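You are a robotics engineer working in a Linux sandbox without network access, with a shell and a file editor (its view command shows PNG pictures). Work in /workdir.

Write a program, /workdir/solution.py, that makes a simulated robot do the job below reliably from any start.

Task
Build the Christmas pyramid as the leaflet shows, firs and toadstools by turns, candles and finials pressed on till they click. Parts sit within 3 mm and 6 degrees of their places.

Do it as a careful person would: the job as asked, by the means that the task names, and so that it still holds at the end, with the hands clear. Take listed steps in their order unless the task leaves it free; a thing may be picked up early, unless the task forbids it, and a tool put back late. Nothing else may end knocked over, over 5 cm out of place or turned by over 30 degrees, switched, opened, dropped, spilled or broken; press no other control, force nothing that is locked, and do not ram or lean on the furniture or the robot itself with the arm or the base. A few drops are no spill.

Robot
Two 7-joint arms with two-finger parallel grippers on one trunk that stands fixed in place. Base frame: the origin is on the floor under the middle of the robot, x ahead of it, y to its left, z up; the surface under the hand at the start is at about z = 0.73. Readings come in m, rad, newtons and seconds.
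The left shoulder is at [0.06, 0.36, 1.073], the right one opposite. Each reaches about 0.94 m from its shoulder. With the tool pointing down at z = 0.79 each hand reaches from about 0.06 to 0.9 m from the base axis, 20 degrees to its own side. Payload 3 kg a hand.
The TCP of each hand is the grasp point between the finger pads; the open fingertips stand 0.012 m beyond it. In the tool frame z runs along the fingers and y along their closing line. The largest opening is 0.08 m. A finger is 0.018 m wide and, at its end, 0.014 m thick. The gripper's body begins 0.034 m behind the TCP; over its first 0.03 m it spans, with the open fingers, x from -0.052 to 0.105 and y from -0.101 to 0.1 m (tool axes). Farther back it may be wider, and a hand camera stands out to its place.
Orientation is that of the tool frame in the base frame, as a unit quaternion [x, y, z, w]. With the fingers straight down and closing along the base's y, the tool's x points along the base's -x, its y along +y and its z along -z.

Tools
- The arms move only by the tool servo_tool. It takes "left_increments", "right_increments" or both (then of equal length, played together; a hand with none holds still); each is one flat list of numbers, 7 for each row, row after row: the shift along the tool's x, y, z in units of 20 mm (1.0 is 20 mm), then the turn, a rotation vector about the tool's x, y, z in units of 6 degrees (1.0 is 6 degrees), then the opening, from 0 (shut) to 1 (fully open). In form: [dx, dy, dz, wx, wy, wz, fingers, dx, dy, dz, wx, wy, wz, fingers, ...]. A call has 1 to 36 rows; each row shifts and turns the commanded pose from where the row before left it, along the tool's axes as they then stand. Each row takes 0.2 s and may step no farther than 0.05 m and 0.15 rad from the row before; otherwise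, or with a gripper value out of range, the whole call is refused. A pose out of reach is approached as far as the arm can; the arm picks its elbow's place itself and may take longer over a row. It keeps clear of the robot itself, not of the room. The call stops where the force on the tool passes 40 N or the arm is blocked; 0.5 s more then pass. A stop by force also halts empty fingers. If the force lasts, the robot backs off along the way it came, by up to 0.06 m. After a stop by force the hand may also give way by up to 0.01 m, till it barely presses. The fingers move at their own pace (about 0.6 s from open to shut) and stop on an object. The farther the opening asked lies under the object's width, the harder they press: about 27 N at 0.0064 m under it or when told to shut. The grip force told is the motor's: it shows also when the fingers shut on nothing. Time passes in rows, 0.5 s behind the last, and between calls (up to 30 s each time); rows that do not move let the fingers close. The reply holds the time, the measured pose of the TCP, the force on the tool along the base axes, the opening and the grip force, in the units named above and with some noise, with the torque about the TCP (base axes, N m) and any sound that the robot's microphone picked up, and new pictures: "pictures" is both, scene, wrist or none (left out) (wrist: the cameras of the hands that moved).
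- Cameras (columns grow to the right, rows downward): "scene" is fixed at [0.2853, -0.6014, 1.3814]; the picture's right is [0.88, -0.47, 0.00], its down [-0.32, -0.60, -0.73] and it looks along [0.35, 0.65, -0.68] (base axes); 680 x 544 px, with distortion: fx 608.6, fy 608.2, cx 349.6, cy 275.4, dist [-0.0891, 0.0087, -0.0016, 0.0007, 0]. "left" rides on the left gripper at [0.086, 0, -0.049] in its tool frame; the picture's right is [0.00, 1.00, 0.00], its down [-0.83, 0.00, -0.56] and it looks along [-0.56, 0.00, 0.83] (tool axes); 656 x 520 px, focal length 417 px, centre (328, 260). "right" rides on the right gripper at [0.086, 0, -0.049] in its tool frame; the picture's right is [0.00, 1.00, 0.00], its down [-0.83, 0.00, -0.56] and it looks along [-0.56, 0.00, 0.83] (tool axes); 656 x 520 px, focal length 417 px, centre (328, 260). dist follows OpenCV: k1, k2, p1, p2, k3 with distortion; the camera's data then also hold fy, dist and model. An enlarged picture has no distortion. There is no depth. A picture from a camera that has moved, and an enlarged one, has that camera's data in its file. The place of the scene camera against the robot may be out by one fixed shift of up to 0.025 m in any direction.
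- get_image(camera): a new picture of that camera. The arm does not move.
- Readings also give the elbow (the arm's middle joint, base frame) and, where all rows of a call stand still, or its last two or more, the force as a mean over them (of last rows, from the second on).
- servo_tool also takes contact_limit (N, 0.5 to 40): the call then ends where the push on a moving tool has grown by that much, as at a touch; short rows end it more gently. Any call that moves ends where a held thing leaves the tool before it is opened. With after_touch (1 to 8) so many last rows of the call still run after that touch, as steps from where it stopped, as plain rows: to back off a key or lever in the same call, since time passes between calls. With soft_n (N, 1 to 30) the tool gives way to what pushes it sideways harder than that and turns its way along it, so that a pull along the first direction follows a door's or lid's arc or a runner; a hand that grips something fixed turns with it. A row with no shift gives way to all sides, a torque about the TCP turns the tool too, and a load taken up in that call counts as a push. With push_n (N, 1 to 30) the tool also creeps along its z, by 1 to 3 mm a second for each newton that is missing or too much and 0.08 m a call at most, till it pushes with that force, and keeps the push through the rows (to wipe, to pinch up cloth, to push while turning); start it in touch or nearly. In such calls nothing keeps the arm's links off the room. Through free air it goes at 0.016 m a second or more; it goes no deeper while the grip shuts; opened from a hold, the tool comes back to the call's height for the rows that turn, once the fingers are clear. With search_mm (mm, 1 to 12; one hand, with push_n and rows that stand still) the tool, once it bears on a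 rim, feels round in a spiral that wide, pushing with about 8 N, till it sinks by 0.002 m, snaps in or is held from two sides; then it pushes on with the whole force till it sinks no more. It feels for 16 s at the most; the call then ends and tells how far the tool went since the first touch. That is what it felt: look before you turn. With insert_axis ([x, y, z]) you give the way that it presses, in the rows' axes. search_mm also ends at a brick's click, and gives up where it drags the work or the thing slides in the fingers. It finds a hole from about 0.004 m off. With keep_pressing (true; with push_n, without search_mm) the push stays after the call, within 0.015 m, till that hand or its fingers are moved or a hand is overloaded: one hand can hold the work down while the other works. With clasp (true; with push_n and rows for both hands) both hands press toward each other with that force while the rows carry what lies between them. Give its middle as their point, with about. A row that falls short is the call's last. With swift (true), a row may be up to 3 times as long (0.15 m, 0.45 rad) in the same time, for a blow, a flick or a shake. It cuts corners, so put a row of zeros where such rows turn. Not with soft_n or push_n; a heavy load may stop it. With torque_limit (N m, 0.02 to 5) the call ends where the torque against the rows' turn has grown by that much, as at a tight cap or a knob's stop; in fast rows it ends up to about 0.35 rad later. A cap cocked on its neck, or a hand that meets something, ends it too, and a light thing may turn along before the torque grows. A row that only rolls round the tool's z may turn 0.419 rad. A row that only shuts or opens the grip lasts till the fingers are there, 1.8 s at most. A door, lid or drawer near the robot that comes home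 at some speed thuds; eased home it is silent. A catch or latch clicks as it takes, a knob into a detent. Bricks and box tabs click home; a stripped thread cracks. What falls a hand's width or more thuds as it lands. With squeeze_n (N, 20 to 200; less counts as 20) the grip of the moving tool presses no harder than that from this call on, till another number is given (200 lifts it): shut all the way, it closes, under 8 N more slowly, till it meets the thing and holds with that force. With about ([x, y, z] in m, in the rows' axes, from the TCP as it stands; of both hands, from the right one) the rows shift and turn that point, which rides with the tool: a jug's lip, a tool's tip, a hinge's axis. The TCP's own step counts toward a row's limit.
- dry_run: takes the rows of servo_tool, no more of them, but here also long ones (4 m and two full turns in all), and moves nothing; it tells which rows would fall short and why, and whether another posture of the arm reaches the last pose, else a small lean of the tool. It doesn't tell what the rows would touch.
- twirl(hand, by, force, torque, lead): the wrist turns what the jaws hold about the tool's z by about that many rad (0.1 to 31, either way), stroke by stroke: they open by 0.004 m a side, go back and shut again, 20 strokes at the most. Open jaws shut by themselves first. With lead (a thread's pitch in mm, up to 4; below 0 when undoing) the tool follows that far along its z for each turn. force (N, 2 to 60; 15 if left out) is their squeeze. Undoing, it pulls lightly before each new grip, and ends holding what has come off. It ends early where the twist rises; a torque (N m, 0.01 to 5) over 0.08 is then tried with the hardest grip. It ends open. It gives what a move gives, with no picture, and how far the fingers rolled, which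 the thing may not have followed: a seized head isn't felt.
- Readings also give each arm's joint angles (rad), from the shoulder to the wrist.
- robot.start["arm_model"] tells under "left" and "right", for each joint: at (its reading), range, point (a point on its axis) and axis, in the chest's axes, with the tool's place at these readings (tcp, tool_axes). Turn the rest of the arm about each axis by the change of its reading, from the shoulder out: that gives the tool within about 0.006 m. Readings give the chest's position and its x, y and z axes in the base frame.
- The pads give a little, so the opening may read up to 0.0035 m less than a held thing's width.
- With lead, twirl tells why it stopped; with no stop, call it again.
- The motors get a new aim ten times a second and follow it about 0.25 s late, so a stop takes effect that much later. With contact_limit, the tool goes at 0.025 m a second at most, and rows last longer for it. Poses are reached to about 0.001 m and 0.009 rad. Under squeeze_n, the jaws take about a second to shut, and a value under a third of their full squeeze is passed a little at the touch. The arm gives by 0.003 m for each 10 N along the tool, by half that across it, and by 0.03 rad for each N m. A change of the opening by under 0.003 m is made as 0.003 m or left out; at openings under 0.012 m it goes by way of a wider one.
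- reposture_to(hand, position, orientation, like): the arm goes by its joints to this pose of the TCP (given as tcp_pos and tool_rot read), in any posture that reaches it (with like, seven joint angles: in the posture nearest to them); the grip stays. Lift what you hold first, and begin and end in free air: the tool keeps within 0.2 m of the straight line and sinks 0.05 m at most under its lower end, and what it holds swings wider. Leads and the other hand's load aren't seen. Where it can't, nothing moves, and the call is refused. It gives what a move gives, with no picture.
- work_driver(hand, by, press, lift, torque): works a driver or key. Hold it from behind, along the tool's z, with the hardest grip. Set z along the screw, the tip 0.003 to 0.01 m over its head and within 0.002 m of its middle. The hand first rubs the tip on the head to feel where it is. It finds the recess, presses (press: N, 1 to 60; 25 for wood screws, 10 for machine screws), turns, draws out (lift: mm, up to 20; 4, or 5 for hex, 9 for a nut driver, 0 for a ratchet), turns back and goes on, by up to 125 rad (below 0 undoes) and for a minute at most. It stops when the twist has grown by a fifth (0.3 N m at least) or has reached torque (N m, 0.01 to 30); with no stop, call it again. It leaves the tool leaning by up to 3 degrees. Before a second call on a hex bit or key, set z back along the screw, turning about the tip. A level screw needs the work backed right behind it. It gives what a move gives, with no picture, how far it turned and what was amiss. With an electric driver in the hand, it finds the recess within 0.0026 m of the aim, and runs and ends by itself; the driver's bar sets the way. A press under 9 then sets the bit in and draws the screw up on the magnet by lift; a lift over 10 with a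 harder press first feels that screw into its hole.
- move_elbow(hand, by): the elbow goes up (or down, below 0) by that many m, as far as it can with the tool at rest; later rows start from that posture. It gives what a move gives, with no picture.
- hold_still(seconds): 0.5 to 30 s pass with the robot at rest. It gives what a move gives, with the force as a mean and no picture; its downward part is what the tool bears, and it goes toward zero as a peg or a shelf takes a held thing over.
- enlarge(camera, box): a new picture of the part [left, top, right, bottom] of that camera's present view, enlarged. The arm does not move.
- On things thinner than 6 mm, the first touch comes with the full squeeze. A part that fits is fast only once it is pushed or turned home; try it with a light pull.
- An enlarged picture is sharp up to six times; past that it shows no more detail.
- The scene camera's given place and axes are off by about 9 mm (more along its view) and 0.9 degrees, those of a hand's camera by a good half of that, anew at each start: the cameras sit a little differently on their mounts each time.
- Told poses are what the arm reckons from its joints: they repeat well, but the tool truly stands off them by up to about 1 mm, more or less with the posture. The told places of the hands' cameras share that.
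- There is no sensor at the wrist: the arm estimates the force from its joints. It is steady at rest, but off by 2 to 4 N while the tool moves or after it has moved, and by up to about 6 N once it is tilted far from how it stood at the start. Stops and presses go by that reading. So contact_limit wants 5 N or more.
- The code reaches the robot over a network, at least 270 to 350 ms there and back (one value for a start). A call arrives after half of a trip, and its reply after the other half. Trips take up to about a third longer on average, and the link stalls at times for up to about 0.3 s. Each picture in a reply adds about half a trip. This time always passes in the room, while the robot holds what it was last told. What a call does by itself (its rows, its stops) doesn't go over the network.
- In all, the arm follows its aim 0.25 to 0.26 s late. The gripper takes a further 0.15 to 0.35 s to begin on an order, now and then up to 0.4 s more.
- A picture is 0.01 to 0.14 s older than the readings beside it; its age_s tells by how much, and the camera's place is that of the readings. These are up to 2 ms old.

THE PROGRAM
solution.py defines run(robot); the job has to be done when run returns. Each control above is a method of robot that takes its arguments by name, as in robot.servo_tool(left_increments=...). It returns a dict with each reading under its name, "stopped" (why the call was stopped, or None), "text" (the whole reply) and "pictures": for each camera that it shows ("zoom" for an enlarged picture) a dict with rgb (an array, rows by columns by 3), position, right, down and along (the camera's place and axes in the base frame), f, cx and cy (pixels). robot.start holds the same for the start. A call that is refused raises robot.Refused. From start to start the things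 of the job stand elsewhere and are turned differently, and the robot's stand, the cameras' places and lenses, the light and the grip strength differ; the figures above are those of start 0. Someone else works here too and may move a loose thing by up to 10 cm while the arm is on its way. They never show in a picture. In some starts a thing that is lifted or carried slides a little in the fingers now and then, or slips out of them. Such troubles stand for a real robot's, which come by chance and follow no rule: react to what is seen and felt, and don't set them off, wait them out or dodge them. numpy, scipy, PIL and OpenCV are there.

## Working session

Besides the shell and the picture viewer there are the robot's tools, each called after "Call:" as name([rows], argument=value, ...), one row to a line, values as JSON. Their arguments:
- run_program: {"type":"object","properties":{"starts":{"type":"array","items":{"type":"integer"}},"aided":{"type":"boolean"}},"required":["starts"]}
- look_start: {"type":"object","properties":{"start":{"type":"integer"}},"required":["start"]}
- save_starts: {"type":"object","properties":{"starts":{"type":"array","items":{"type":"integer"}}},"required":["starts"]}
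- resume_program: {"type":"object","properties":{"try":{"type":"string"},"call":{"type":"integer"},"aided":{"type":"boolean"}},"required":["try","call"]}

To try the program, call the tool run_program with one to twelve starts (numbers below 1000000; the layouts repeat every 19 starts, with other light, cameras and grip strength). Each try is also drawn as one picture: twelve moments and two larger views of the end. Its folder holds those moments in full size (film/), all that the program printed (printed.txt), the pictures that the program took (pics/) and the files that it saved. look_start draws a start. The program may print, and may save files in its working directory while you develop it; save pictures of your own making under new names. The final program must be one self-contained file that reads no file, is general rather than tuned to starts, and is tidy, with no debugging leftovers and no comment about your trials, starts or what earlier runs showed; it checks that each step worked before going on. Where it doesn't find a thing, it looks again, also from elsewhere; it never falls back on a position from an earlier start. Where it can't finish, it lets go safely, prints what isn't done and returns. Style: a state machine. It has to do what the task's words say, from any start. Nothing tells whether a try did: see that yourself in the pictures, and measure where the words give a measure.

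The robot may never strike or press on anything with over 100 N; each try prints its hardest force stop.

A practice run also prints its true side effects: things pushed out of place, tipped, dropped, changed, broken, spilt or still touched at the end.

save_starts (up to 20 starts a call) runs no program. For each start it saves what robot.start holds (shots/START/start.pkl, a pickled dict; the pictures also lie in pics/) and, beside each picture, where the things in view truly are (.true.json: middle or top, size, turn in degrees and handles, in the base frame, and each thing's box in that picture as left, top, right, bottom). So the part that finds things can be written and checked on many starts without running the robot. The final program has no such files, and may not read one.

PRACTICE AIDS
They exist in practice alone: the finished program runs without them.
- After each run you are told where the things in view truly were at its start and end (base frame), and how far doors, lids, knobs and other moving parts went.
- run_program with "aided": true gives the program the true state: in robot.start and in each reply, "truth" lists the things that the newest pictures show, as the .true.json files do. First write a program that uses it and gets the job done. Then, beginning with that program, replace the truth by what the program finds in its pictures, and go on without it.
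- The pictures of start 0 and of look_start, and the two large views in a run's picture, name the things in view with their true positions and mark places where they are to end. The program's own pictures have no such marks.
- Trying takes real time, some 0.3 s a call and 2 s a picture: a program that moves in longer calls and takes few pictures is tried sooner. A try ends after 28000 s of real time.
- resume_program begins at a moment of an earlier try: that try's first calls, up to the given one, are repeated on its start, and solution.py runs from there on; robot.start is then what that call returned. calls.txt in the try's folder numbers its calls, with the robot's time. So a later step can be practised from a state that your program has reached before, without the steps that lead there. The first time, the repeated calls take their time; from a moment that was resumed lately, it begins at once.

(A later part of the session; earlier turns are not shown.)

```bash
cd /workdir && cat src/d_find.py
```

```text
# ------------------------------------------------------------------ finding things

class Thing(Body):
    """A part at a pose. Once it is built in, slot is its place on the pyramid, and fast tells that it is pressed home.

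    failures counts how often each grasp of it went wrong, and refusals how often no grasp was free. bumps are where
    the fingers met something beside it.
    """

    def __init__(self, kind, at, shape=None):
        super().__init__(shape or kind.shape, at)
        self.kind, self.slot, self.score, self.fast = kind, None, 0.0, not kind.clicks
        self.failures, self.refusals, self.bumps = collections.Counter(), 0, []

    @property
    def heart(self):
        return apply(self.pose, self.kind.heart)

    @property
    def balls(self):
        return carried(self.pose, self.kind.balls)

    @property
    def upright(self):
        return self.pose[2, 2] > math.cos(12 * DEG)

    def exposure(self, view, others=()):
        """The share of its side toward the camera that the view shows."""
        points, normals = apply(self.pose, self.kind.skin[:200, :3]), self.kind.skin[:200, 3:6] @ self.pose[:3, :3].T
        points = points[np.sum(normals * (view.eye - points), 1) > 0]
        shown = unhidden(points, view.eye, [*others, *view.screens]) & view.inside(view.project(points))
        return shown.sum() / max(len(shown), 1)


class Ground:
    """The table as a grid: where it is, where the boards lie on it, and how high it is everywhere."""

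    CELL, CORNER, CELLS = 2.5 * MM, np.array([0.3, -0.8]), (360, 700)
    BOARD_SIZE, RAIL_HEIGHT = np.array([0.27, 0.24, BOARD_TOP - TABLE_TOP]), 14 * MM

    def __init__(self, views):
        self.points = np.dstack([*(np.mgrid[:self.CELLS[0], :self.CELLS[1]] * self.CELL + self.CORNER[:, None, None]),
                                 np.full(self.CELLS, TABLE_TOP)])
        green = cv2.morphologyEx(np.uint8(self.looks(views, 0, [])[..., TABLE] > 0.45), cv2.MORPH_OPEN, np.ones((4, 4)))
        _, labels, stats, _ = cv2.connectedComponentsWithStats(green)
        cells = np.argwhere(green & (stats[labels, cv2.CC_STAT_AREA] * self.CELL ** 2 > 30e-4))
        if not len(cells):
            raise Trouble("the table is not in view")
        self.table, self.boards = np.zeros((2, *self.CELLS), np.uint8)
        cv2.fillConvexPoly(self.table, cv2.convexHull(cells[:, ::-1].astype(np.int32)), 1)
        looks = self.looks(views, self.BOARD_SIZE[2], [])
        for _ in range(2):
            self.add_board(np.where(self.boards, -1, looks[..., BOARD] - looks[..., TABLE] - 0.5 * (self.table == 0)))
        self.points[..., 2] += self.boards * self.BOARD_SIZE[2]
        self.ceiling = cv2.dilate(self.points[..., 2].copy(), np.ones((3, 3)))
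        self.inland = cv2.distanceTransform(self.table, cv2.DIST_L2, 5) * self.CELL
        self.offboard = cv2.distanceTransform(1 - self.boards, cv2.DIST_L2, 5) * self.CELL

    def looks(self, views, lift, bodies):
        """For each cell, how likely each colour is there, as a mean of the views that show it."""
        votes, seen = np.zeros((*self.CELLS, 8), np.float32), np.zeros((*self.CELLS, 1), np.float32)
        for view in views:
            pixels = view.project(self.points + UP * lift).astype(np.float32)
            shown = cv2.remap(view.uncovered(bodies), pixels, None, cv2.INTER_NEAREST)[..., None]
            votes += shown * cv2.remap(view.colours, pixels, None, cv2.INTER_NEAREST)
            seen += shown
        return votes / np.maximum(seen, 1)

    def add_board(self, blue):
        size, best = tuple(np.round(self.BOARD_SIZE[1::-1] / self.CELL).astype(int)), (0.2, None)
        for angle in np.arange(-20, 20.1, 1.0):
            turning = cv2.getRotationMatrix2D((self.CELLS[1] / 2, self.CELLS[0] / 2), angle, 1)
            means = cv2.blur(cv2.warpAffine(blue.astype(np.float32), turning, self.CELLS[::-1]), size)
            _, score, _, place = cv2.minMaxLoc(means)
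            if score > best[0]:
                corners = cv2.boxPoints((tuple(np.subtract(place, 0.5)), tuple(map(float, np.subtract(size, 1))), 0))
                best = score, cv2.transform(corners[None], cv2.invertAffineTransform(turning))
        if best[1] is not None:
            cv2.fillConvexPoly(self.boards, np.round(best[1] * 16).astype(np.int32), 1, shift=4)

    def add_rails(self, views, things):
        """Raises the ceiling over the wooden rests that are fixed to the boards."""
        wood = np.uint8(self.looks(views, 8 * MM, things)[..., WOOD] > 0.6) & self.boards
        wood = cv2.dilate(cv2.morphologyEx(wood, cv2.MORPH_OPEN, np.ones((3, 3))), np.ones((3, 3)))
        self.ceiling[wood > 0] = BOARD_TOP + self.RAIL_HEIGHT

    def spots(self, pitch, near=None, within=0.0):
        """Points on the table and the boards at about that pitch; all of them, or those near a point."""
        step = max(1, round(pitch / self.CELL))
        points = self.points[::step, ::step][self.table[::step, ::step] > 0]
        return points if near is None else points[norm(points[:, :2] - near[:2]) < within]

    def flat(self, points):
        """How far each point is from the nearest step or edge."""
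        steps = cv2.morphologyEx(np.float32(self.ceiling), cv2.MORPH_GRADIENT, np.ones((3, 3))) > MM
        return self.read(cv2.distanceTransform(self.table & ~steps, cv2.DIST_L2, 5), points) * self.CELL

    def read(self, grid, points):
        cells = np.clip(np.round((points[..., :2] - self.CORNER) / self.CELL), 0, np.array(self.CELLS) - 1).astype(int)
        return grid[cells[..., 0], cells[..., 1]]

    def gap(self, sets):
        """For each set of balls, its least gap to the table or a board."""
        return np.min(sets[..., 2] - sets[..., 3] - self.read(self.ceiling, sets), -1)


def resting(kind, tilt, lift=0.0, roll=0.0):
    """The pose in which the kind rests on a level at height 0, tilted toward x, with its heart over the origin."""
    tilted = pose(rot=turn((roll, tilt, 0)))
    heart = apply(tilted, kind.heart)
    return shifted(tilted, (-heart[0], -heart[1], lift - apply(tilted, kind.shape.corners)[:, 2].min()))


def spun(angles, poses=np.eye(4), at=np.zeros(3)):
    """The poses turned about the upright through the origin by each of the angles, then shifted."""
    out = np.tile(np.eye(4), np.shape(angles) + (1, 1))
    out[..., 0, 0] = out[..., 1, 1] = np.cos(angles)
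    out[..., 1, 0], out[..., 0, 1] = np.sin(angles), -np.sin(angles)
    out[..., :3, 3] = at
    return out @ poses


def lookalikes(thing):
    """The things round the same heart that colours do not tell from the given one, the likeliest first."""
    kind, rots = thing.kind, [thing.pose[:3, :3]]
    if kind is BEAM:
        rots += [rots[0] @ turn((roll * DEG, 0, 0)) for roll in (32, -32, 90)]
    if kind is FINIAL:
        rots += [np.eye(3)] + [turn(UP * k * 30 * DEG) @ turn((0, (90, 104)[k % 2] * DEG, 0)) for k in range(12)]
    potted = kind.potted and thing.upright and abs(thing.pose[2, 3] - BOARD_TOP) < 6 * MM
    return ([Thing(kind, thing.pose, kind.potted)] if potted else []) + [
        Thing(kind, pose(thing.heart, rot) @ pose(-kind.heart)) for rot in rots]


class Search:
    """Looks for things of one kind in some views: colours suggest poses, and edges confirm them."""

    def __init__(self, kind, views, known):
        self.kind, self.views, self.known = kind, views, list(known)
        self.rng = np.random.default_rng(0)
        self.pitch = max(3 * MM, kind.size / 16)
        screens = [thing for thing in known if thing.kind not in (FOOT, TURNTABLE) or thing.kind.mark == kind.mark]
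        self.masks = [view.uncovered(screens) for view in views]

    def votes(self, poses, count, screens=()):
        """How far the views agree with the kind's colours at each pose, and how much of it shows past the screens."""
        skin = self.kind.skin[:count]
        points = skin[:, :3] @ np.swapaxes(poses[:, :3, :3], 1, 2) + poses[:, None, :3, 3]
        normals = skin[:, 3:6] @ np.swapaxes(poses[:, :3, :3], 1, 2)
        agreed, shown = np.zeros((2, len(poses)))
        for view, mask in zip(self.views, self.masks):
            near = np.flatnonzero(view.inside(view.project(poses[:, :3, 3]), -60 - 2000 * self.kind.size))
            facing = np.sum(normals[near] * (view.eye - points[near]), 2) > 0
            weights = view.lookup(mask, points[near]) * facing / np.maximum(facing.sum(1, keepdims=True), 1)
            if screens and len(near):
                weights *= unhidden((points + normals * MM).reshape(-1, 3), view.eye, screens).reshape(weights.shape)
            odds = np.maximum(view.lookup(view.colours, points[near], skin[:, 6].astype(int)),
                              view.lookup(view.colours, points[near], self.kind.mark) / 2)
            agreed[near] += np.sum(weights * odds, 1)
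            shown[near] += weights.sum(1)
        return agreed, shown

    def evidence(self, poses, count):
        agreed, shown = self.votes(poses, count)
        return (agreed - 0.5 * shown) / np.sqrt(shown + 0.5)

    def in_the_open(self, hearts):
        """Whether it is mostly the table, a board or a known thing that shows round each of the points."""
        ring, balance = hearts[:, None] + Shape.ring(1, 0.5) * (self.kind.size + 8 * MM), 0
        for view in self.views:
            bare = view.lookup(view.colours, ring, TABLE) + view.lookup(view.colours, ring, BOARD)
            unknown = view.lookup(view.uncovered(self.known), ring) * (1 - bare)
            balance += 0.55 * view.inside(view.project(ring)) - unknown
        return balance.sum(1) > 0

    def guesses(self, spots, rests):
        """Poses at the spots of the ground, for each way that the kind can rest, the likeliest first."""
        kind, found = self.kind, []
        marks = [cv2.dilate(view.colours[..., kind.mark] * mask, np.ones((5, 5), np.uint8))
                 for view, mask in zip(self.views, self.masks)]
        for tilt, lift in rests:
            rest = resting(kind, tilt, lift)
            hearts = spots + apply(rest, kind.heart)
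            votes = sum(view.lookup(mark, hearts) - 0.45 * view.lookup(mask, hearts)
                        for view, mark, mask in zip(self.views, marks, self.masks))
            best = np.argsort(-votes)[:np.sum(votes > 0.2)]
            if kind.mark == RED:
                best = best[self.in_the_open(hearts[best])]
            span = 2 * math.pi if tilt else kind.period
            angles = np.arange(-span / 2, span / 2, min(0.3, 2.5 * self.pitch / kind.size)) if span else np.zeros(1)
            at = spots[best[:1200 if tilt else 2500]]
            found.append(spun(np.tile(angles, len(at)), rest, np.repeat(at, len(angles), 0)))
        poses = np.vstack(found)
        for count, keep in ((12, 4000), (70, 1500)):
            poses = poses[np.argsort(-self.evidence(poses, count))[:keep]]
        return poses

    def sharpen(self, start):
        """Shifts and turns a pose to where the colours agree best."""
        for spread in (1, 0.6, 0.35):
            heart = apply(start, self.kind.heart)
            steps = self.rng.normal(size=(120, 4)) * spread * self.pitch * (1, 1, 0.1, 2.5 / self.kind.size)
            best = steps[np.argsort(-self.evidence(spun(steps[:, 3], shifted(start, -heart), heart + steps[:, :3]),
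                                                   160))[:12]].mean(0)
            start = spun(best[3], shifted(start, -heart), heart + best[:3])
        return start

    def confirm(self, guess, rough=False, leaning=4):
        """A copy of the guessed thing that is fitted to the edges, with a score from 0 to 1."""
        kind, thing = self.kind, Thing(self.kind, guess.pose, guess.shape)
        shown = [np.mean(view.lookup(mask, thing.balls[:, :3])) / norm(view.eye - thing.heart)
                 for view, mask in zip(self.views, self.masks)]
        views = [self.views[k] for k in np.argsort(shown)[:-5:-1] if shown[k] > 0.3 * max(shown)]
        leaning *= {FOOT: 0.08, LEAFLET: 0.25, FINIAL: 0.5, BEAM: 2.5}.get(kind, 1)

        def fit(item, reach):
            plays = [([item], Play(pose(item.heart), (4, 4, 3 if len(views) > 1 else 1), (leaning, leaning, 10)))]
            plays += [([view], Play(view.tool, 0.5, 0)) for view in views[1:]]
            done = Fit([(item, view) for view in views], plays, self.known, reach)
            for view in views[1:]:
                view.pose = done.first[view]
            return done.quality(item)

        if not views:
            return thing
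        if kind in (FOOT, TURNTABLE) and rough:
            steps = np.mgrid[-8:9, -8:9, :1].reshape(3, -1).T * kind.size / 35
            poses = shifted(np.tile(thing.pose, (len(steps), 1, 1)), steps)
            thing.pose = poses[np.argmax(edge_scores(thing, views, poses, self.known, blur=2.5))]
            fit(thing, self.pitch)
            turned = [thing.pose @ spin(angle) for angle in np.arange(0, kind.period, 6 * DEG)]
            thing.pose = max(turned, key=lambda at: edge_scores(Body(kind.shape, at), views[:2], at[None], blur=2)[0])
        trials = lookalikes(thing) if rough else [thing]
        for trial in trials:
            fit(trial, 1.5 * self.pitch)
            trial.score = fit(trial, 1.5 * MM)
            tilt = angle_between(UP, trial.pose[:3, 2])
            if kind is FINIAL and min(abs(tilt - rest) for rest, _ in kind.rests) > 8 * DEG:
                trial.score *= 0.85
            if trial.score > (0.75 if trial.shape is kind.potted else 0.9):
                break
        thing = max(trials, key=lambda item: item.score)
        screens = self.known + [thing] if kind.plug and kind is not TURNTABLE else ()
        agreed, shown = self.votes(thing.pose[None], 200, screens)
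        thing.score *= min(1.0, (agreed[0] / 0.7 + 0.05 * (not rough)) / (shown[0] + 0.05))
        return thing

    def best(self, spots, rests, least=0.55, unlikely=lambda point: False):
        """The best confirmed thing clear of the known ones, or None. At unlikely points it has to fit well."""
        poses, found = self.guesses(spots, rests), []
        hearts = poses[:, :3, :3] @ self.kind.heart + poses[:, :3, 3]
        ways = poses[:, :3, 0 if self.kind in (BEAM, LEAFLET) else 2]
        fresh = self.evidence(poses, 70) > -0.25
        while fresh.any() and len(found) < 8:
            k = np.argmax(fresh)
            alike = np.abs(ways @ ways[k]) if self.kind is BEAM else ways @ ways[k] + 2 * (self.kind is FINIAL)
            fresh &= (norm(hearts - hearts[k]) > 3.5 * self.pitch) | (alike < 0.85)
            thing = self.confirm(Thing(self.kind, self.sharpen(poses[k])), rough=True)
            if (any(ball_gap(thing.balls[None], other.balls)[0] < -14 * MM for other in self.known)
                    or thing.score < 0.73 and unlikely(thing.heart)):
                thing.score = 0.0
            found.append(thing)
            if thing.score > max(0.7, 0.88 - 0.04 * len(found)):
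                break
        best = max(found, key=lambda item: item.score, default=None)
< truncated lines 268-313 >
...n mm, of the part that holds it."""

    def __init__(self, holder, point, number=0):
        self.holder, self.point, self.number = holder, np.multiply(point, MM), number

    @property
    def pose(self):
        return pose(apply(self.holder.pose, self.point)) @ spin(yaw_of(self.holder.pose))


class Scene:
    """What stands on the table. built lists the parts of the pyramid so far, the foot first.

    ghosts are points at which a part was looked for in vain, and sway is how far the rod's tip stands off the upright.
    """

    KINDS = FOOT, LEAFLET, TURNTABLE, VANE, BEAM, PILLAR, TOADSTOOL, CANDLE, FIR, FINIAL

    def __init__(self, ground):
        self.ground, self.things, self.built, self.rings, self.ghosts = ground, [], [], [], []
        self.sway = np.zeros(3)

    def loose(self, kind):
        return [thing for thing in self.things if thing.kind is kind and thing not in self.built]

    def placed(self, *kinds):
        return [thing for thing in self.built if thing.kind in kinds]

    def others(self, thing):
        return [other for other in self.things if other is not thing]

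    def balls(self, without=None):
        return np.vstack([np.zeros((0, 4))] + [thing.balls for thing in self.others(without) + self.rings])

    def riders(self, thing):
        """A built part with all that it carries."""
        borne = [other for other in self.built[1:] if other.slot.holder is thing]
        return [thing] + [rider for other in borne for rider in self.riders(other)]

    def move(self, thing, motion):
        for rider in self.riders(thing):
            rider.pose = motion @ rider.pose

    def twist(self, angle):
        turntable = self.placed(TURNTABLE)[0]
        self.move(turntable, turntable.pose @ spin(angle) @ inverse(turntable.pose))

    def forget(self, thing):
        lost = self.riders(thing)
        self.things = [other for other in self.things if other not in lost]
        self.built = [other for other in self.built if other not in lost]

    def missing(self):
        return [kind for kind in self.KINDS if sum(thing.kind is kind for thing in self.things) < kind.count]

    def slots(self, kind):
        """The free places for that kind. Firs and toadstools take the turntable's seats by turns."""
        holder, points = PLACES.get(kind, (None, ()))
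        slots = [Slot(thing, point, number) for thing in self.placed(holder) for number, point in enumerate(points)]
        for thing in self.placed(FIR, TOADSTOOL) if kind in (FIR, TOADSTOOL) else ():
            slots = [slot for slot in slots if (slot.number - thing.slot.number) % 2 == (thing.kind is not kind)]
        return [slot for slot in slots
                if all(norm(slot.pose[:3, 3] - thing.pose[:3, 3]) > 0.02 for thing in self.placed(kind))]

    def beam_target(self, over_rod):
        """Where the beam has to be, seen from above, to go over the rod's tip or over the tenons."""
        low, high = (apply(pillar.pose, UP * PILLAR_TOP * MM) for pillar in self.placed(PILLAR))
        middle = self.placed(TURNTABLE)[0].pose[:3, 3] + self.sway if over_rod else (low + high) / 2
        height = (low + high)[2] / 2 - (PILLAR_TOP - SHOULDER) * MM
        return pose((*middle[:2], height)) @ spin(math.atan2(high[1] - low[1], high[0] - low[0]))

    def straighten(self):
        """Sets the built parts to their exact places on the foot."""
        self.built[0].pose = levelled(self.built[0].pose)
        for thing in self.built[1:]:
            thing.pose = pose(thing.slot.pose[:3, 3]) @ spin(yaw_of(thing.pose))

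    def restore(self, poses):
        for thing, at in zip(self.built, poses):
            thing.pose = at

    def follow_lean(self, view):
        """Tips the turntable in its bearing to where the view shows it."""
        turntable = self.placed(TURNTABLE)[0]
        leans = turntable.pose @ nudged(np.mgrid[:1, :1, :1, -2.4:2.5:0.6, -2.4:2.5:0.6, :1])
        scores = edge_scores(turntable, [view], leans, self.things) - norm(leans[:, :2, 2])
        self.move(turntable, leans[np.argmax(scores)] @ inverse(turntable.pose))

    def follow_shift(self, view):
        """Shifts the whole pyramid to where the view shows it."""
        steps = nudged(np.mgrid[-6:7:1.5, -6:7:1.5, -4:5, :1, :1, :1])
        scores = sum(edge_scores(thing, [view], steps @ thing.pose, self.things, 2.5)
                     for thing in self.placed(FOOT, PILLAR, CANDLE, BEAM))
        self.move(self.built[0], steps[np.argmax(scores - norm(steps[:, :3, 3]))])

    def fit_pyramid(self, view, start, reach=4 * MM, follow=None):
        """Fits the built parts to the view from the start poses on; gives the quality and their poses.

        Only a view that shows the foot tells how the pyramid is turned.
        """
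        self.restore(start)
        self.straighten()
        foot, lean = self.built[0], 0.2 if self.placed(BEAM) else 0.7
        yaw = 3 if foot.exposure(view, self.others(foot)) > 0.1 else 0.1
        if follow:
            follow(view)
        plays = [([part], Play(part.pose, (0.2, 0.2, 2), (2, 2, 0))) for part in self.built if not part.fast]
        plays += [(self.riders(part), Play(part.pose, (0.2, 0.2, 0), (0.4, 0.4, 0))) for part in self.placed(PILLAR)]
        plays += [(self.riders(part), Play(part.pose, 0, (lean, lean, 5))) for part in self.placed(TURNTABLE)]
        plays += [(self.built, Play(foot.pose, (4, 4, 1), (0.15, 0.15, yaw)))]
        fit = Fit([(thing, view) for thing in self.built], plays, self.things, reach)
        return fit.quality(*self.built), [thing.pose for thing in self.built]

    def seen_twist(self, view):
        """By how much the turntable has to be turned to agree clearly better with the view's edges."""
        turntable, angles = self.placed(TURNTABLE)[0], np.arange(-44, 45, 4) * DEG
        riders, scores = self.riders(turntable)[:5], []
        screens = [thing for thing in self.things if thing not in riders]
        for motion in turntable.pose @ spun(angles) @ inverse(turntable.pose):
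            bodies = [Body(rider.shape, motion @ rider.pose) for rider in riders]
            scores.append(sum(edge_scores(body, [view], body.pose[None], screens + bodies, 1)[0] for body in bodies))
        return angles[np.argmax(scores)] * (max(scores) > scores[len(angles) // 2] + 0.02)

    def sight(self, view):
        """Fits the pyramid to the view; tells whether it stands about where it was thought to."""
        before, wobbly = [thing.pose for thing in self.built], bool(self.placed(TURNTABLE)) and not self.placed(BEAM)
        quality, poses = self.fit_pyramid(view, before)

        def attempt(*details):
            return max((quality, poses), self.fit_pyramid(view, *details), key=lambda fit: fit[0])

        if quality < (0.75 if wobbly else 0.93):
            quality, poses = attempt(before, 3 * MM, self.follow_shift)
        if quality < 0.6:
            quality, poses = attempt(before, 9 * MM)
        if wobbly and quality < 0.88:
            quality, poses = attempt(poses, 4 * MM, self.follow_lean)
        if self.placed(TURNTABLE) and (len(self.placed(FIR, TOADSTOOL)) < 2 or quality < 0.8):
            self.restore(poses)
            angle = self.seen_twist(view)
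            if angle:
                self.twist(angle)
                quality, poses = attempt([thing.pose for thing in self.built], 4 * MM, wobbly and self.follow_lean)
        self.restore(poses if quality > 0.45 else before)
        if wobbly and quality > 0.7:
            self.note_sway(view)
        return quality > 0.45

    def note_sway(self, view):
        """Keeps track of the rod's tip while it shows, since the beam will hide it from the hand that carries it."""
        turntable = self.placed(TURNTABLE)[0]
        tip = apply(turntable.pose, UP * ROD_TOP * MM)
        if view.inside(view.project(tip)) and unhidden(tip[None], view.eye, self.others(turntable) + view.screens)[0]:
            self.sway += ((tip - turntable.pose[:3, 3]) * (1, 1, 0) - self.sway) / 2

    def settle(self, thing):
        """Puts a thing that stands nearly as it can rest exactly so."""
        floor = self.ground.read(self.ground.points[..., 2], thing.pose[:3, 3])
        for tilt, lift in thing.kind.rests:
            if not tilt and thing.pose[2, 2] > math.cos(8 * DEG) and abs(thing.pose[2, 3] - floor - lift) < 4 * MM:
                middle = apply(thing.pose, thing.kind.middle)
                thing.pose = pose((*middle[:2], floor + lift)) @ spin(yaw_of(thing.pose))

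    def brinking(self):
        """The finials that lie so near the edge of a board that a jolt would roll them off it."""
        def on_board(thing, step):
            return self.ground.read(self.ground.boards, thing.heart + unit(np.cross(UP, thing.pose[:3, 2])) * step)

        return [thing for thing in self.loose(FINIAL) if not thing.upright and on_board(thing, 0)
                and not (on_board(thing, 11 * MM) and on_board(thing, -11 * MM))]

    def spots(self, search, near=None, within=0.0):
        """Points on which the searched kind may lie: on the ground, the foot and the turntable, and in its places."""
        spots = [self.ground.spots(search.pitch)] + [slot.pose[None, :3, 3] for slot in self.slots(search.kind)]
        for thing in self.placed(FOOT, TURNTABLE):
            radius, top = (0.092, FOOT_TOP) if thing.kind is FOOT else (0.054, DISC_TOP)
            spots.append(self.ground.spots(search.pitch, thing.pose[:3, 3], radius))
            spots[-1][:, 2] = thing.pose[2, 3] + top * MM
        spots = np.vstack(spots)
        return spots if near is None else spots[norm(spots[:, :2] - near[:2]) < within]

    def unlikely(self, point):
        """Whether a part was looked for there in vain before, or the point is far from the boards and the foot."""
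        feet = [thing.heart for thing in self.things if thing.kind is FOOT]
        far = feet and norm(point - feet[0]) > 0.25 and self.ground.read(self.ground.offboard, point) > 0.11
        return far or any(norm(point - ghost) < 0.02 for ghost in self.ghosts)

    def adopt(self, thing, found):
        """Takes over what has been seen of a loose thing, and of the ring in which it stands."""
        thing.pose, thing.shape = found.pose, found.shape
        if thing.shape is thing.kind.potted:
            self.rings = [ring for ring in self.rings if norm(ring.pose[:3, 3] - thing.pose[:3, 3]) > 0.02]
            self.rings.append(Thing(RING, levelled(thing.pose, BOARD_TOP)))

    def close_look(self, thing, view):
        """Finds a loose thing and the rings beside it anew in a view from near by; tells whether it shows there."""
        search = Search(thing.kind, [view], self.others(thing))
        found = search.confirm(thing, leaning=0.5 if thing.pose[2, 2] > math.cos(1.5 * DEG) else 4)
        rivals = [search.confirm(thing, rough=True)] if found.score < 0.7 or thing.kind is FINIAL else []
        if max(rival.score for rival in rivals + [found]) < 0.55:
            rivals.append(search.best(self.spots(search, thing.heart, 0.13), thing.kind.rests, 0.65))
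        for rival in filter(None, rivals):
            if rival.score > found.score + 0.08:
                found = rival
        if found.score < 0.45:
            return False
        self.adopt(thing, found)
        for ring in self.rings:
            if norm(ring.heart - thing.heart) < 0.06 and thing.shape is not thing.kind.potted:
                Fit([(ring, view)], [([ring], Play(ring.pose, (2, 2, 0), 0))], self.things)
        return True

    def follow_twist(self, views):
        """Turns the turntable to where the views show its figures."""
        figures, angles = self.placed(FIR, TOADSTOOL), np.arange(-180, 180, 3) * DEG
        if figures:
            axis, known = figures[0].slot.holder.pose, [thing for thing in self.things if thing not in figures]
            odds = sum(Search(figure.kind, views, known).evidence(axis @ spun(angles) @ inverse(axis) @ figure.pose, 70)
                       for figure in figures)
            best = np.argmax(odds - 0.15 * np.minimum(np.abs(angles), 0.7))
            if odds[best] > 0:
                self.twist(angles[best])

    def revise(self, thing, views, known):
        """Checks a thing against the views, if they show it. A pyramid that has been shifted is followed."""
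        search = Search(thing.kind, views, [other for other in known if other is not thing])
        if thing.kind is LEAFLET or thing.kind.clicks and thing.fast or search.votes(thing.pose[None], 200)[1][0] < 0.9:
            return
        found = search.confirm(thing)
        if thing in self.built[:1]:
            if found.score < 0.5:
                search = Search(FOOT, views, [other for other in known if other not in self.built])
                found = search.best(self.ground.spots(search.pitch, thing.heart, 0.15), FOOT.rests, 0.3) or found
            if found.score > 0.3:
                self.move(thing, matched(thing.pose, found.pose, False) @ inverse(thing.pose))
                self.straighten()
        elif thing.slot:
            agreed, shown = np.ravel(search.votes(thing.pose[None], 200, known))
            misfit = found.score < 0.5 or norm(found.heart - thing.heart) > 7 * MM
            if misfit and shown > 0.6 and agreed < 0.25 * shown:
                self.forget(thing)
        elif found.score < 0.6:
            self.forget(thing)
        else:
            self.settle(found)
            self.adopt(thing, found)

    def take_stock(self, views, held=None, leaning=False):
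        """Brings the things up to date with the views: drops those that are gone and looks for those missing."""
        for thing in dict.fromkeys(self.built + self.things):
            if thing in self.others(held):
                self.revise(thing, views, self.others(held))
            if thing in self.built[:1]:
                self.follow_twist(views)
        for kind in self.KINDS:
            while kind in self.missing():
                search = Search(kind, views, self.others(held))
                leans = [(tilt * DEG, 0) for tilt in (20, 40, 60, 75, 120, 180) if leaning and kind.plug]
                found = search.best(self.spots(search), kind.rests + leans, unlikely=self.unlikely)
                if not found:
                    break
                self.settle(found)
                self.adopt(found, found)
                self.things.append(found)

    def seated(self, kind):
        """A loose thing of that kind that sits in a free place, with that place; or None."""
        for thing, slot in itertools.product(self.loose(kind), self.slots(kind)):
            distance, angle = apart(thing.pose, matched(thing.pose, slot.pose, kind.turned))
            if distance < (6 if kind.clicks else 3) * MM and angle < (9 if kind.clicks else 5) * DEG:
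                return thing, slot
        return None

    def build_in(self, thing, slot):
        thing.slot = slot
        self.built.append(thing)
```

```bash
cd /workdir && cat src/g_hand.py src/b_parts.py; cat dev/lib.py; cat dev/t42.py; cat dev/t68.py
```

```text
# ------------------------------------------------------------------ driving a hand

WIDE_OPEN = 80 * MM


class Trouble(Exception):
    """A step did not work out; the message says what was seen or felt."""


class Hand:
    """One arm with its gripper and camera.

    load is the thing that it holds, and grasp its pose in the tool. trust tells after how many more
    troubles the load is set down to be taken afresh.
    """

    def __init__(self, robot, name):
        self.robot, self.name = robot, name
        self.side = 1 if name == "left" else -1
        self.chain = Chain(robot.start, name)
        self.mount, self.cast, self.bias, self.offset = np.eye(4), None, np.zeros(3), np.zeros(3)
        self.load, self.grasp, self.width, self.trust, self.clicked = None, None, 0.0, 0, False
        self.read(robot.start)
        self.jaws = self.opening

    def read(self, reply, aim=None):
        """Takes in a reply. Poses are kept as the camera's data have them, which differ from the TCP's by offset."""
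        key = self.name + "_"
        told = pose(reply[key + "tcp_pos"], Rotation.from_quat(reply[key + "tool_rot"]).as_matrix())
        self.joints, self.opening = np.array(reply[key + "joint angles"]), reply[key + "opening"]
        self.force, self.stopped = np.array(reply[key + "force"]), reply.get("stopped")
        self.clicked |= bool(re.search("heard:.*(snap|click)", reply["text"]))
        picture = (reply.get("pictures") or {}).get(self.name)
        self.view = picture and self.develop(picture, self.opening)
        lag = np.eye(4) if aim is None or self.stopped else inverse(shifted(told, self.offset)) @ aim
        if self.view:
            self.offset = self.view.tool[:3, 3] - told[:3, 3]
        self.tool = shifted(told, self.offset)
        distance, angle = apart(np.eye(4), lag)
        self.aim = blend(self.tool, self.tool @ lag, 1 / max(1, distance / (2 * MM), angle / (0.7 * DEG)))

    @property
    def holding(self):
        return self.opening > 0.45 * self.width

    def look(self):
        """A picture with the hand at rest."""
        if not self.view:
            self.glide((self.aim, MM), picture=True)
        return self.view

    def glance(self):
        """A quick picture of what lies beyond the hand and its load."""
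        view = self.develop(self.robot.get_image(camera=self.name)["pictures"][self.name], self.opening)
        if self.load:
            view.screens.append(Body(self.load.shape, view.tool @ self.grasp))
        return view

    def develop(self, picture, opening):
        return View(picture, opening, self.mount, self.cast, self.bias)

    def glide(self, *legs, picture=False, **options):
        """Moves the tool along straight legs, each given as its end and the length of its rows."""
        poses = [self.aim]
        for end, pace in legs:
            distance, angle = apart(poses[-1], end)
            count = max(1, math.ceil(max(distance / pace, angle / min(0.12, pace * 10)) - 0.01))
            poses += [blend(poses[-1], end, (k + 1) / count) for k in range(count)]
        steps = [inverse(a) @ b for a, b in zip(poses, poses[1:])]
        fingers = min(1.0, self.jaws / WIDE_OPEN)
        rows = [[*(step[:3, 3] / 0.02), *(rotvec(step[:3, :3]) / (6 * DEG)), fingers] for step in steps]
        for first in range(0, len(rows), 36):
            last = min(first + 36, len(rows))
            options[self.name + "_increments"] = np.ravel(rows[first:last]).tolist()
            options["pictures"] = "wrist" if picture and last == len(rows) else "none"
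            self.read(self.robot.servo_tool(**options), poses[last])
            if self.stopped:
                break

    def feel(self, push):
        """Feels round on a rim till the load sinks in, and then pushes it straight down with that force."""
        rows = {self.name + "_increments": [0] * 6 + [self.jaws / WIDE_OPEN]}
        self.read(self.robot.servo_tool(**rows, push_n=push, search_mm=3, insert_axis=(-self.aim[2, :3]).tolist(),
                                        pictures="none"))

    def set_jaws(self, opening, picture=False):
        self.jaws = opening
        self.glide((self.aim, MM), picture=picture)

    def swing(self, joints):
        """Moves straight from posture to posture."""
        tool = self.chain.forward(joints)[0][0]
        reply = self.robot.reposture_to(hand=self.name, position=tool[:3, 3].tolist(), like=joints.tolist(),
                                        orientation=Rotation.from_matrix(tool[:3, :3]).as_quat().tolist())
        self.read(reply, shifted(tool, self.offset))

    def balls(self):
        """Balls round the arm and the hand, for the other arm to keep clear of."""
        hand = np.array([(0, y, -0.07, 0.07) for y in (-0.07, 0, 0.07)] + [(0, 0, 0, 0.07), (0.08, 0, -0.06, 0.04)])
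        return np.vstack([self.chain.links(self.joints)[0], carried(self.tool, hand)])


# ------------------------------------------------------------------ the parts, in mm

FOOT_TOP, SOCKET_CIRCLE, SOCKET_FLOOR, CUP_CIRCLE, CUP_FLOOR = 24, 72, 25, 76, 26
DISC_TOP, SEAT_CIRCLE, VANE_SEAT, ROD_TOP = 28, 35, 161.5, 178
SHOULDER, PILLAR_TOP, BEAM_HEIGHT = 123, 147, 12
QUARTERS = [heading(math.pi / 4 + k * math.pi / 2) for k in range(4)]


def foot_shape():
    shape = Shape().lathe([(0, 0), (95, 0, BROWN), (96, 15), (92.7, 24), (0, 24)], faint=(2,))
    shape.lathe([(8, 24), (8, 44), (5.2, 44), (3.2, 41.5), (3.2, 24), (0, 24)])
    for side in (-1, 1):
        shape.lathe([(12, 24), (12, 38), (6.4, 38), (5.3, 36.8), (5.3, 24), (0, 24)],
                    (side * SOCKET_CIRCLE, 0), faint=(3,))
    for way in QUARTERS:
        shape.lathe([(14, 24), (16, 26), (10.5, 26), (10.5, 39), (8.7, 39), (7.3, 37), (7.3, 26), (0, 26)],
                    way * CUP_CIRCLE, faint=(2, 5))
    return shape


def turntable_shape():
    shape = Shape().lathe([(0, 0), (1.7, 0), (3, 1.5), (3, 22), (53, 22), (54, 23, WOOD), (54, 28), (8, 28),
                           (8, 100), (5, 106, PLAIN), (3, 106), (3, 176.5), (0.7, 178), (0, 178)])
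    for way in QUARTERS:
        shape.lathe([(13.5, 28), (13.5, 34), (11.6, 34), (10.4, 32.8), (10.4, 28)], way * SEAT_CIRCLE, faint=(3,))
    return shape


def beam_shape():
    shape = Shape().prism([(-86, -13), (86, -13), (86, 13), (-86, 13)], 0, 12, BROWN)
    for x, r in ((-SOCKET_CIRCLE, 5.25), (0, 4.35), (SOCKET_CIRCLE, 5.25)):
        shape.lathe([(r + 1, 12), (r, 12), (r, 0)], (x, 0))
    return shape


def vane_shape():
    shape = Shape().lathe([(0, 0), (14, 0), (14, 24), (10, 24, RED), (10, 44), (5, 49), (0, 49)])
    for k in range(8):
        frame = spin(k * math.pi / 4) @ pose(UP * 14.2 * MM, turn((25 * DEG, 0, 0)))
        shape.prism([(12, -4.1), (80, -19), (84.2, 0), (80, 19), (12, 4.1)], -0.6, 1, WOOD, frame)
    return shape


def leaflet_shape():
    """The leaning sheet. It is known by its lower end and by the table in front of that."""
    frame = pose(rot=turn((0, 30.5 * DEG, 0)) @ np.array([[0, 0, -1], [-1, 0, 0], [0, 1, 0]]))
    shape = Shape().prism([(-210, 0), (210, 0), (210, 297), (-210, 297)], -1, 0, PLAIN, frame)
    sheet = np.mgrid[-200:201:20, 10:60:16, :1].reshape(3, -1).T * MM
    shape.add_skin(apply(frame, sheet), frame[:3, 2], WHITE)
    shape.add_skin(np.mgrid[-30:-9:20, -200:201:20, :1].reshape(3, -1).T * MM, UP, TABLE)
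    return shape


def ring_profile(bore, base=0):
    top = base + 14
    return [(0, base), (11.8, base, WOOD), (11.8, top), (bore + 0.8, top), (bore, top - 0.8), (bore, base)]


def stack(*rows, at=(0, 0)):
    """Balls along an upright line; each row gives a radius and the first and last height of its middles."""
    return [(at[0], at[1], z, r) for r, z0, z1 in rows for z in np.linspace(z0, z1, 1 + math.ceil((z1 - z0) / r))]


def disc(radius, z, r):
    """Balls that fill a level disc."""
    rings = np.arange(radius - r, 0, -2 * r)
    return [(*(way[:2] * ring), z, r) for ring in rings for way in Shape.ring(ring, 1.5 * r)]


class Kind:
    """A kind of part: its looks, the balls that stand for it in clearance checks, how it can lie and be held.

    rests are the tilts (degrees) at which it can rest, each with its lift (mm) off the ground.
    grips are heights on its axis with its width there, the best first; makeshifts are more of them, which only
    serve to move it to a better spot. plug is how deep it goes in.
    period is the range of its headings that differ, and mark the colour by which it is first spotted.
    bore is that of the ring on a board in which it may stand; potted is its shape together with that ring.
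    """

    def __init__(self, name, count, shape, mark, balls, rests, grips=(), makeshifts=(), plug=0, period=None,
                 clicks=False, bore=0):
        self.name, self.count, self.shape, self.mark, self.clicks = name, count, shape, mark, clicks
        self.potted = copy.deepcopy(shape).lathe(ring_profile(bore, -rests[0][1]), faint=(4,)) if bore else None
        self.skin = np.random.default_rng(0).permutation(shape.skin)
        self.heart = self.skin[self.skin[:, 6] == mark, :3].mean(0)
        self.balls = np.array(balls, float) * MM
        self.rests = [(tilt * DEG, lift * MM) for tilt, lift in rests]
        self.grips, self.makeshifts = np.multiply(grips, MM), np.multiply(makeshifts, MM)
        self.plug = plug * MM
        self.period, self.turned = period and period * DEG, period != 180
        self.middle, self.size = shape.ball


FOOT = Kind("foot", 1, foot_shape(), BROWN,
            disc(97, 13, 12) + stack((9, 28, 36))
            + [ball for way in QUARTERS for ball in stack((13, 27, 29), at=way * CUP_CIRCLE)]
            + [ball for side in (-1, 1) for ball in stack((13, 28, 28), at=(side * SOCKET_CIRCLE, 0))],
            [(0, 0)], [(35, 16)], period=180)
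TURNTABLE = Kind("turntable", 1, turntable_shape(), WOOD,
                 disc(55, 27.5, 6.5) + stack((3.5, 3, 20), (8.5, 34, 99), (3.5, 108, 175)),
                 [(0, 0), (23, 0), (108.8, 0)], [(154, 6), (88, 16), (64, 16)], plug=20, period=90)
FIR = Kind("fir", 2, Shape().lathe([(0, 0, WOOD), (9, 0), (10, 1), (10, 15, GREEN), (12.4, 15), (6.9, 28), (10.5, 28),
                                    (5, 40), (8, 40), (0.8, 56), (0, 56)]), GREEN,
           stack((10.5, 8, 8), (12.5, 16, 16), (10.5, 29, 29), (8, 41, 41), (4, 52, 52)),
           [(0, 0), (98.5, 0)], [(21, 24.8)], [(4, 20), (37, 21)], plug=6)
TOADSTOOL = Kind("toadstool", 2, Shape().lathe([(0, 0, WHITE), (9, 0), (10, 1), (10, 9), (7, 24, RED), (13.4, 24),
                                                (13.4, 30), (10.5, 38), (3.7, 43), (0, 43)], faint=(3,)), RED,
                 stack((10.5, 8, 8), (13.7, 27, 30)), [(0, 0), (82, 0)], [(27, 26.8)], [(1, 20), (6, 20)], plug=6)
PILLAR = Kind("pillar", 2, Shape().lathe([(0, 0, WOOD), (3.5, 0), (5, 1.5), (5, 13), (9.5, 13), (9.5, 27), (7.5, 30),
                                          (9.8, 35), (7.5, 40), (9, 53), (9.3, 68), (9, 83), (7.5, 96), (9.8, 101),
                                          (7.5, 106), (9.5, 109), (9.5, 123), (5, 123), (5, 145), (3, 147), (0, 147)]),
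              WOOD, stack((5.5, 5, 5), (10.5, 18, 117), (5.5, 128, 143)),
              [(0, 1), (90, 0)], [(117, 19), (68, 18.6)], [(20, 19), (42, 19.6), (94, 19.6)], plug=13, bore=5.8)
CANDLE = Kind("candle", 4, Shape().lathe([(0, 0, RED), (5.8, 0), (7, 1.5), (7, 62), (1.5, 70), (0, 70)]), RED,
              stack((7.5, 6, 62), (3, 71, 71)), [(0, 0), (90, 0)], [(53, 14), (38, 14)], [(16, 14)],
              plug=13, clicks=True, bore=7.8)
BEAM = Kind("beam", 1, beam_shape(), BROWN,
            [(x, y, z, 4) for x in np.linspace(-82.5, 82.5, 30) for y in (-9.5, 0, 9.5) for z in (3.7, 8.3)],
            [(0, 8), (0, 0)], [(6, 26)], plug=54, period=180)
FINIAL = Kind("finial", 2, Shape().lathe([(0, 12), (5, 12), (5, 1.3), (6.3, 0, RED), (9.5, 0), (9.5, 13), (8, 19),
                                          (2.5, 23), (0, 23)], faint=(1, 2)), RED,
              stack((10, 7, 13)), [(0, 0), (90, 0), (104, 0)], [(13.5, 19), (15.5, 19)], [(3, 19), (8, 19)],
              plug=12, clicks=True)
VANE = Kind("vane wheel", 1, vane_shape(), RED,
            stack((15, 10, 12), (10.5, 30, 40)) + disc(54, 14, 6) + disc(86, 14, 9)[:70],
            [(0, 10), (0, 0)], [(36, 20)], plug=17, period=45)
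RING = Kind("ring", 6, Shape().lathe(ring_profile(7.8)[:3] + [(0, 14)]), WOOD,
            [(*way[:2] * 9, 11, 3) for way in Shape.ring(9, 3.5)], [(0, 0)])
LEAFLET = Kind("leaflet", 1, leaflet_shape(), WHITE,
               [(0.508 * s + 13, y, 0.862 * s - 8, 20) for s in np.linspace(8, 292, 15)
                for y in np.linspace(-204, 204, 20)],
               [(0, 5.5)], period=80)

# For each kind, the part that holds it and the points of that part at which it sits.
PLACES = {TURNTABLE: (FOOT, [UP * FOOT_TOP]),
          FIR: (TURNTABLE, [way * SEAT_CIRCLE + UP * DISC_TOP for way in QUARTERS]),
          TOADSTOOL: (TURNTABLE, [way * SEAT_CIRCLE + UP * DISC_TOP for way in QUARTERS]),
          PILLAR: (FOOT, [(side * SOCKET_CIRCLE, 0, SOCKET_FLOOR) for side in (-1, 1)]),
          CANDLE: (FOOT, [way * CUP_CIRCLE + UP * CUP_FLOOR for way in QUARTERS]),
          BEAM: (FOOT, [UP * (SOCKET_FLOOR + SHOULDER)]),
          FINIAL: (PILLAR, [UP * (SHOULDER + BEAM_HEIGHT)]),
          VANE: (TURNTABLE, [UP * VANE_SEAT])}
import pickle,sys,time,glob,zlib,types
for _f in ('a_geom','b_parts','c_fit','d_find','e_arm','f_plan','g_hand','h_job'): exec(open(f'/workdir/src/{_f}.py').read())
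np.set_printoptions(precision=1,suppress=True,linewidth=170)
def load(f): return pickle.load(open(f,'rb'))
KN={'pyramid foot':FOOT,'pyramid turntable':TURNTABLE,'little fir':FIR,'toadstool':TOADSTOOL,'cross beam':BEAM,'turned pillar':PILLAR,'vane wheel':VANE,'red finial':FINIAL,'pyramid candle':CANDLE}
def RV(run,n,mount=None,cast=None):
    d=load('/workdir/runs/%s/v%03d.pkl'%(run,n)); pic=dict(d['pic']); pic['rgb']=cv2.imdecode(pic['rgb'],1)
    v=View(pic,d['opening'],d['mount'] if mount is None else mount,d['cast'] if cast is None else cast,d.get('bias',np.zeros(3))); v.truth=d['truth']; v.n=n; v.call=d['call']; v.mount=d['mount']; return v
def draw(view,bodies,others=(),sc=1,col=(0,255,255)):
    im=cv2.resize(view.rgb[:,:,::-1],None,fx=sc,fy=sc,interpolation=cv2.INTER_CUBIC).copy()
    for b in bodies:
        l,n,_=visible_edges(b,view,list(bodies)+list(others),most=500)
        for u in (view.project(apply(b.pose,l))+.5)*sc-.5:
            x,y=int(round(u[0])),int(round(u[1]))
            if 0<=x<im.shape[1] and 0<=y<im.shape[0]: im[y,x]=col
    return im
def tile(ims,cols,f='/workdir/view/a.png',sc=1):
    ims=[cv2.resize(i,None,fx=sc,fy=sc,interpolation=cv2.INTER_AREA) for i in ims]; ims+=[ims[0]*0]*(-len(ims)%cols)
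    cv2.imwrite(f,np.vstack([np.hstack(ims[i:i+cols]) for i in range(0,len(ims),cols)]))
PAL=np.array([(0,0,0),(0,0,255),(0,255,0),(80,200,255),(20,70,140),(255,255,255),(200,90,60),(70,110,70)],np.float32)
def classes(v): return np.uint8(v.colours@PAL)
def scene_of(run,snapfile):
    S=load(glob.glob('/workdir/runs/%s/%s*.pkl'%(run,snapfile))[0]); sc=Scene(Ground.__new__(Ground)); sc.ground.__dict__=pickle.loads(zlib.decompress(load('/workdir/runs/%s/ground.pkl'%run)))
    K={k.name:k for k in Scene.KINDS}; sc.things=[Thing(K[n],p) for n,p,_,_ in S['things']]; sc.built=[sc.things[i] for i in S['built']]
    for t,(_,_,_,sl) in zip(sc.things,S['things']): t.slot=sl and Slot(sc.things[sl[0]],sl[1]/MM,sl[2])
    for t,p in zip(sc.things,S.get('potted',())): t.shape=t.kind.potted if p else t.shape
    sc.rings=[Thing(RING,p) for p in S.get('rings',())]
    for t,f in zip(sc.things,S.get('fast',())): t.fast=f
    for t in sc.things: t.pose=pose(t.pose[:3,3],turn(rotvec(t.pose[:3,:3])))
    sc.ground.offboard=cv2.distanceTransform(1-sc.ground.boards,cv2.DIST_L2,5)*Ground.CELL
    return sc,S
def raw(run):
    if not run.startswith('00'): return [[load('runs/%s/v%03d.pkl'%(run,n)) for n in r] for r in(range(3,8),range(8,13))]
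    return [[load(f'runs/{run}/{h}{k}.pkl') for k in range(5)] for h in HANDS]
def pic(d):
    p=dict(d['pic'])
    if np.ndim(p['rgb'])<3: p['rgb']=cv2.imdecode(p['rgb'],1)
    return p
def survey(run):
    import os
    R=raw(run); T=list({(t['name'],*t['centre']):t for h in R for d in h for t in d['truth'] if t['name'] in KN}.values()); tf=[t for t in T if 'foot' in t['name']][0]; cal=[]; f='/tmp/cal_%s.pkl'%run
    if os.path.exists(f): cal=load(f)
    else:
        for h in R:
            vs=[View(pic(d),d['opening']) for d in h[:2]]; b=Body(FOOT.shape,pose((*tf['centre'][:2],.73))@spin(tf['yaw']*DEG)); seat_by_fingers(vs); M,q=seat_by_foot(vs,b); cal.append((M,b.pose[:3,3],vs[0].cast))
        pickle.dump(cal,open(f,'wb'))
    mid=np.mean([c[1] for c in cal],0)
    return [View(pic(d),d['opening'],M,c,mid-p) for h,(M,p,c) in zip(R,cal) for d in h],T
def crop(v,p,bodies=(),r=28,sc=5):
    u=v.project(np.array(p))
    if not v.inside(u,r): return None
    im=draw(v,list(bodies),sc=sc); x,y=(u*sc).astype(int); return im[y-r*sc:y+r*sc,x-r*sc:x+r*sc]
def ceil_overlay(im,v,g,sc=1):
    for lvl,col in((.735,(255,200,0)),(.745,(255,0,255))):
        m=np.uint8(g.ceiling>lvl); e=m-cv2.erode(m,np.ones((3,3))); P=g.points[e>0].copy(); P[:,2]=g.ceiling[e>0]
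        for u in v.project(P)*sc:
            if np.abs(u).max()<5000: cv2.circle(im,(int(u[0]),int(u[1])),1,col,-1)
    return im
def hands_of(sc,S,start):
    H=[Hand(types.SimpleNamespace(start=load('/workdir/shots/%d/start.pkl'%(start%19))),h) for h in HANDS]
    for h,(j,m,c,g,l,w,jw) in zip(H,S['hands']):
        h.joints=j; h.tool=h.aim=h.chain.forward(j)[0][0]; h.grasp=g; h.load=None if l is None else sc.things[l]; h.opening=w if h.load else jw; h.trust=3
    return H,Planner(sc,H)
def terr(t,truth):
    c=apply(t.pose,t.kind.middle); tt=[x for x in truth if KN.get(x['name']) is t.kind]
    if not tt: return ''
    x=min(tt,key=lambda x:norm(c-x['centre'])); return 'err %s tilt %.0f/%d'%((c-x['centre'])*1e3,angle_between(UP,t.pose[:3,2])/DEG,x['tilt'])
exec(open('/workdir/dev/lib.py').read())
for arg in sys.argv[1:]:
    run,call,k=arg.split(':'); sc,S=scene_of(run,'s%03d_choose'%int(call)); H,P=hands_of(sc,S,int(run.split('start')[1]))
    kind={k.name[:3]:k for k in Scene.KINDS}[k]
    t0=time.time(); c=P.next_move(kind); print(arg,'%.1f s'%(time.time()-t0),[(t.heart*1e3,[len(P.picks(h,t)) for h in H]) for t in sc.loose(kind)])
    if c: print('   cost %.1f'%c.cost,c.pick.hand.name,'slot' if c.goal.slot else 'spot',c.shove is not None and c.shove*1e3,c.pick.grasp.tool[:3,3]*1e3,c.pick.grasp.firm,c.pick.opening,c.pick.tool[:3,3]*1e3,c.pick.tool[:3,2]*10)
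exec(open('/workdir/dev/lib.py').read())
run=sys.argv[1]; sc,S=scene_of(run,sys.argv[2]); j,m,c,g,l,w,jw=S['hands'][S['hand']]; ims=[]
for n in sys.argv[3:]:
    v=RV(run,int(n)); B=list(sc.built)
    if l is not None: sc.things[l].pose=v.tool@g; B.append(sc.things[l])
    ims.append(draw(v,B))
tile(ims,3,sc=0.95)
```

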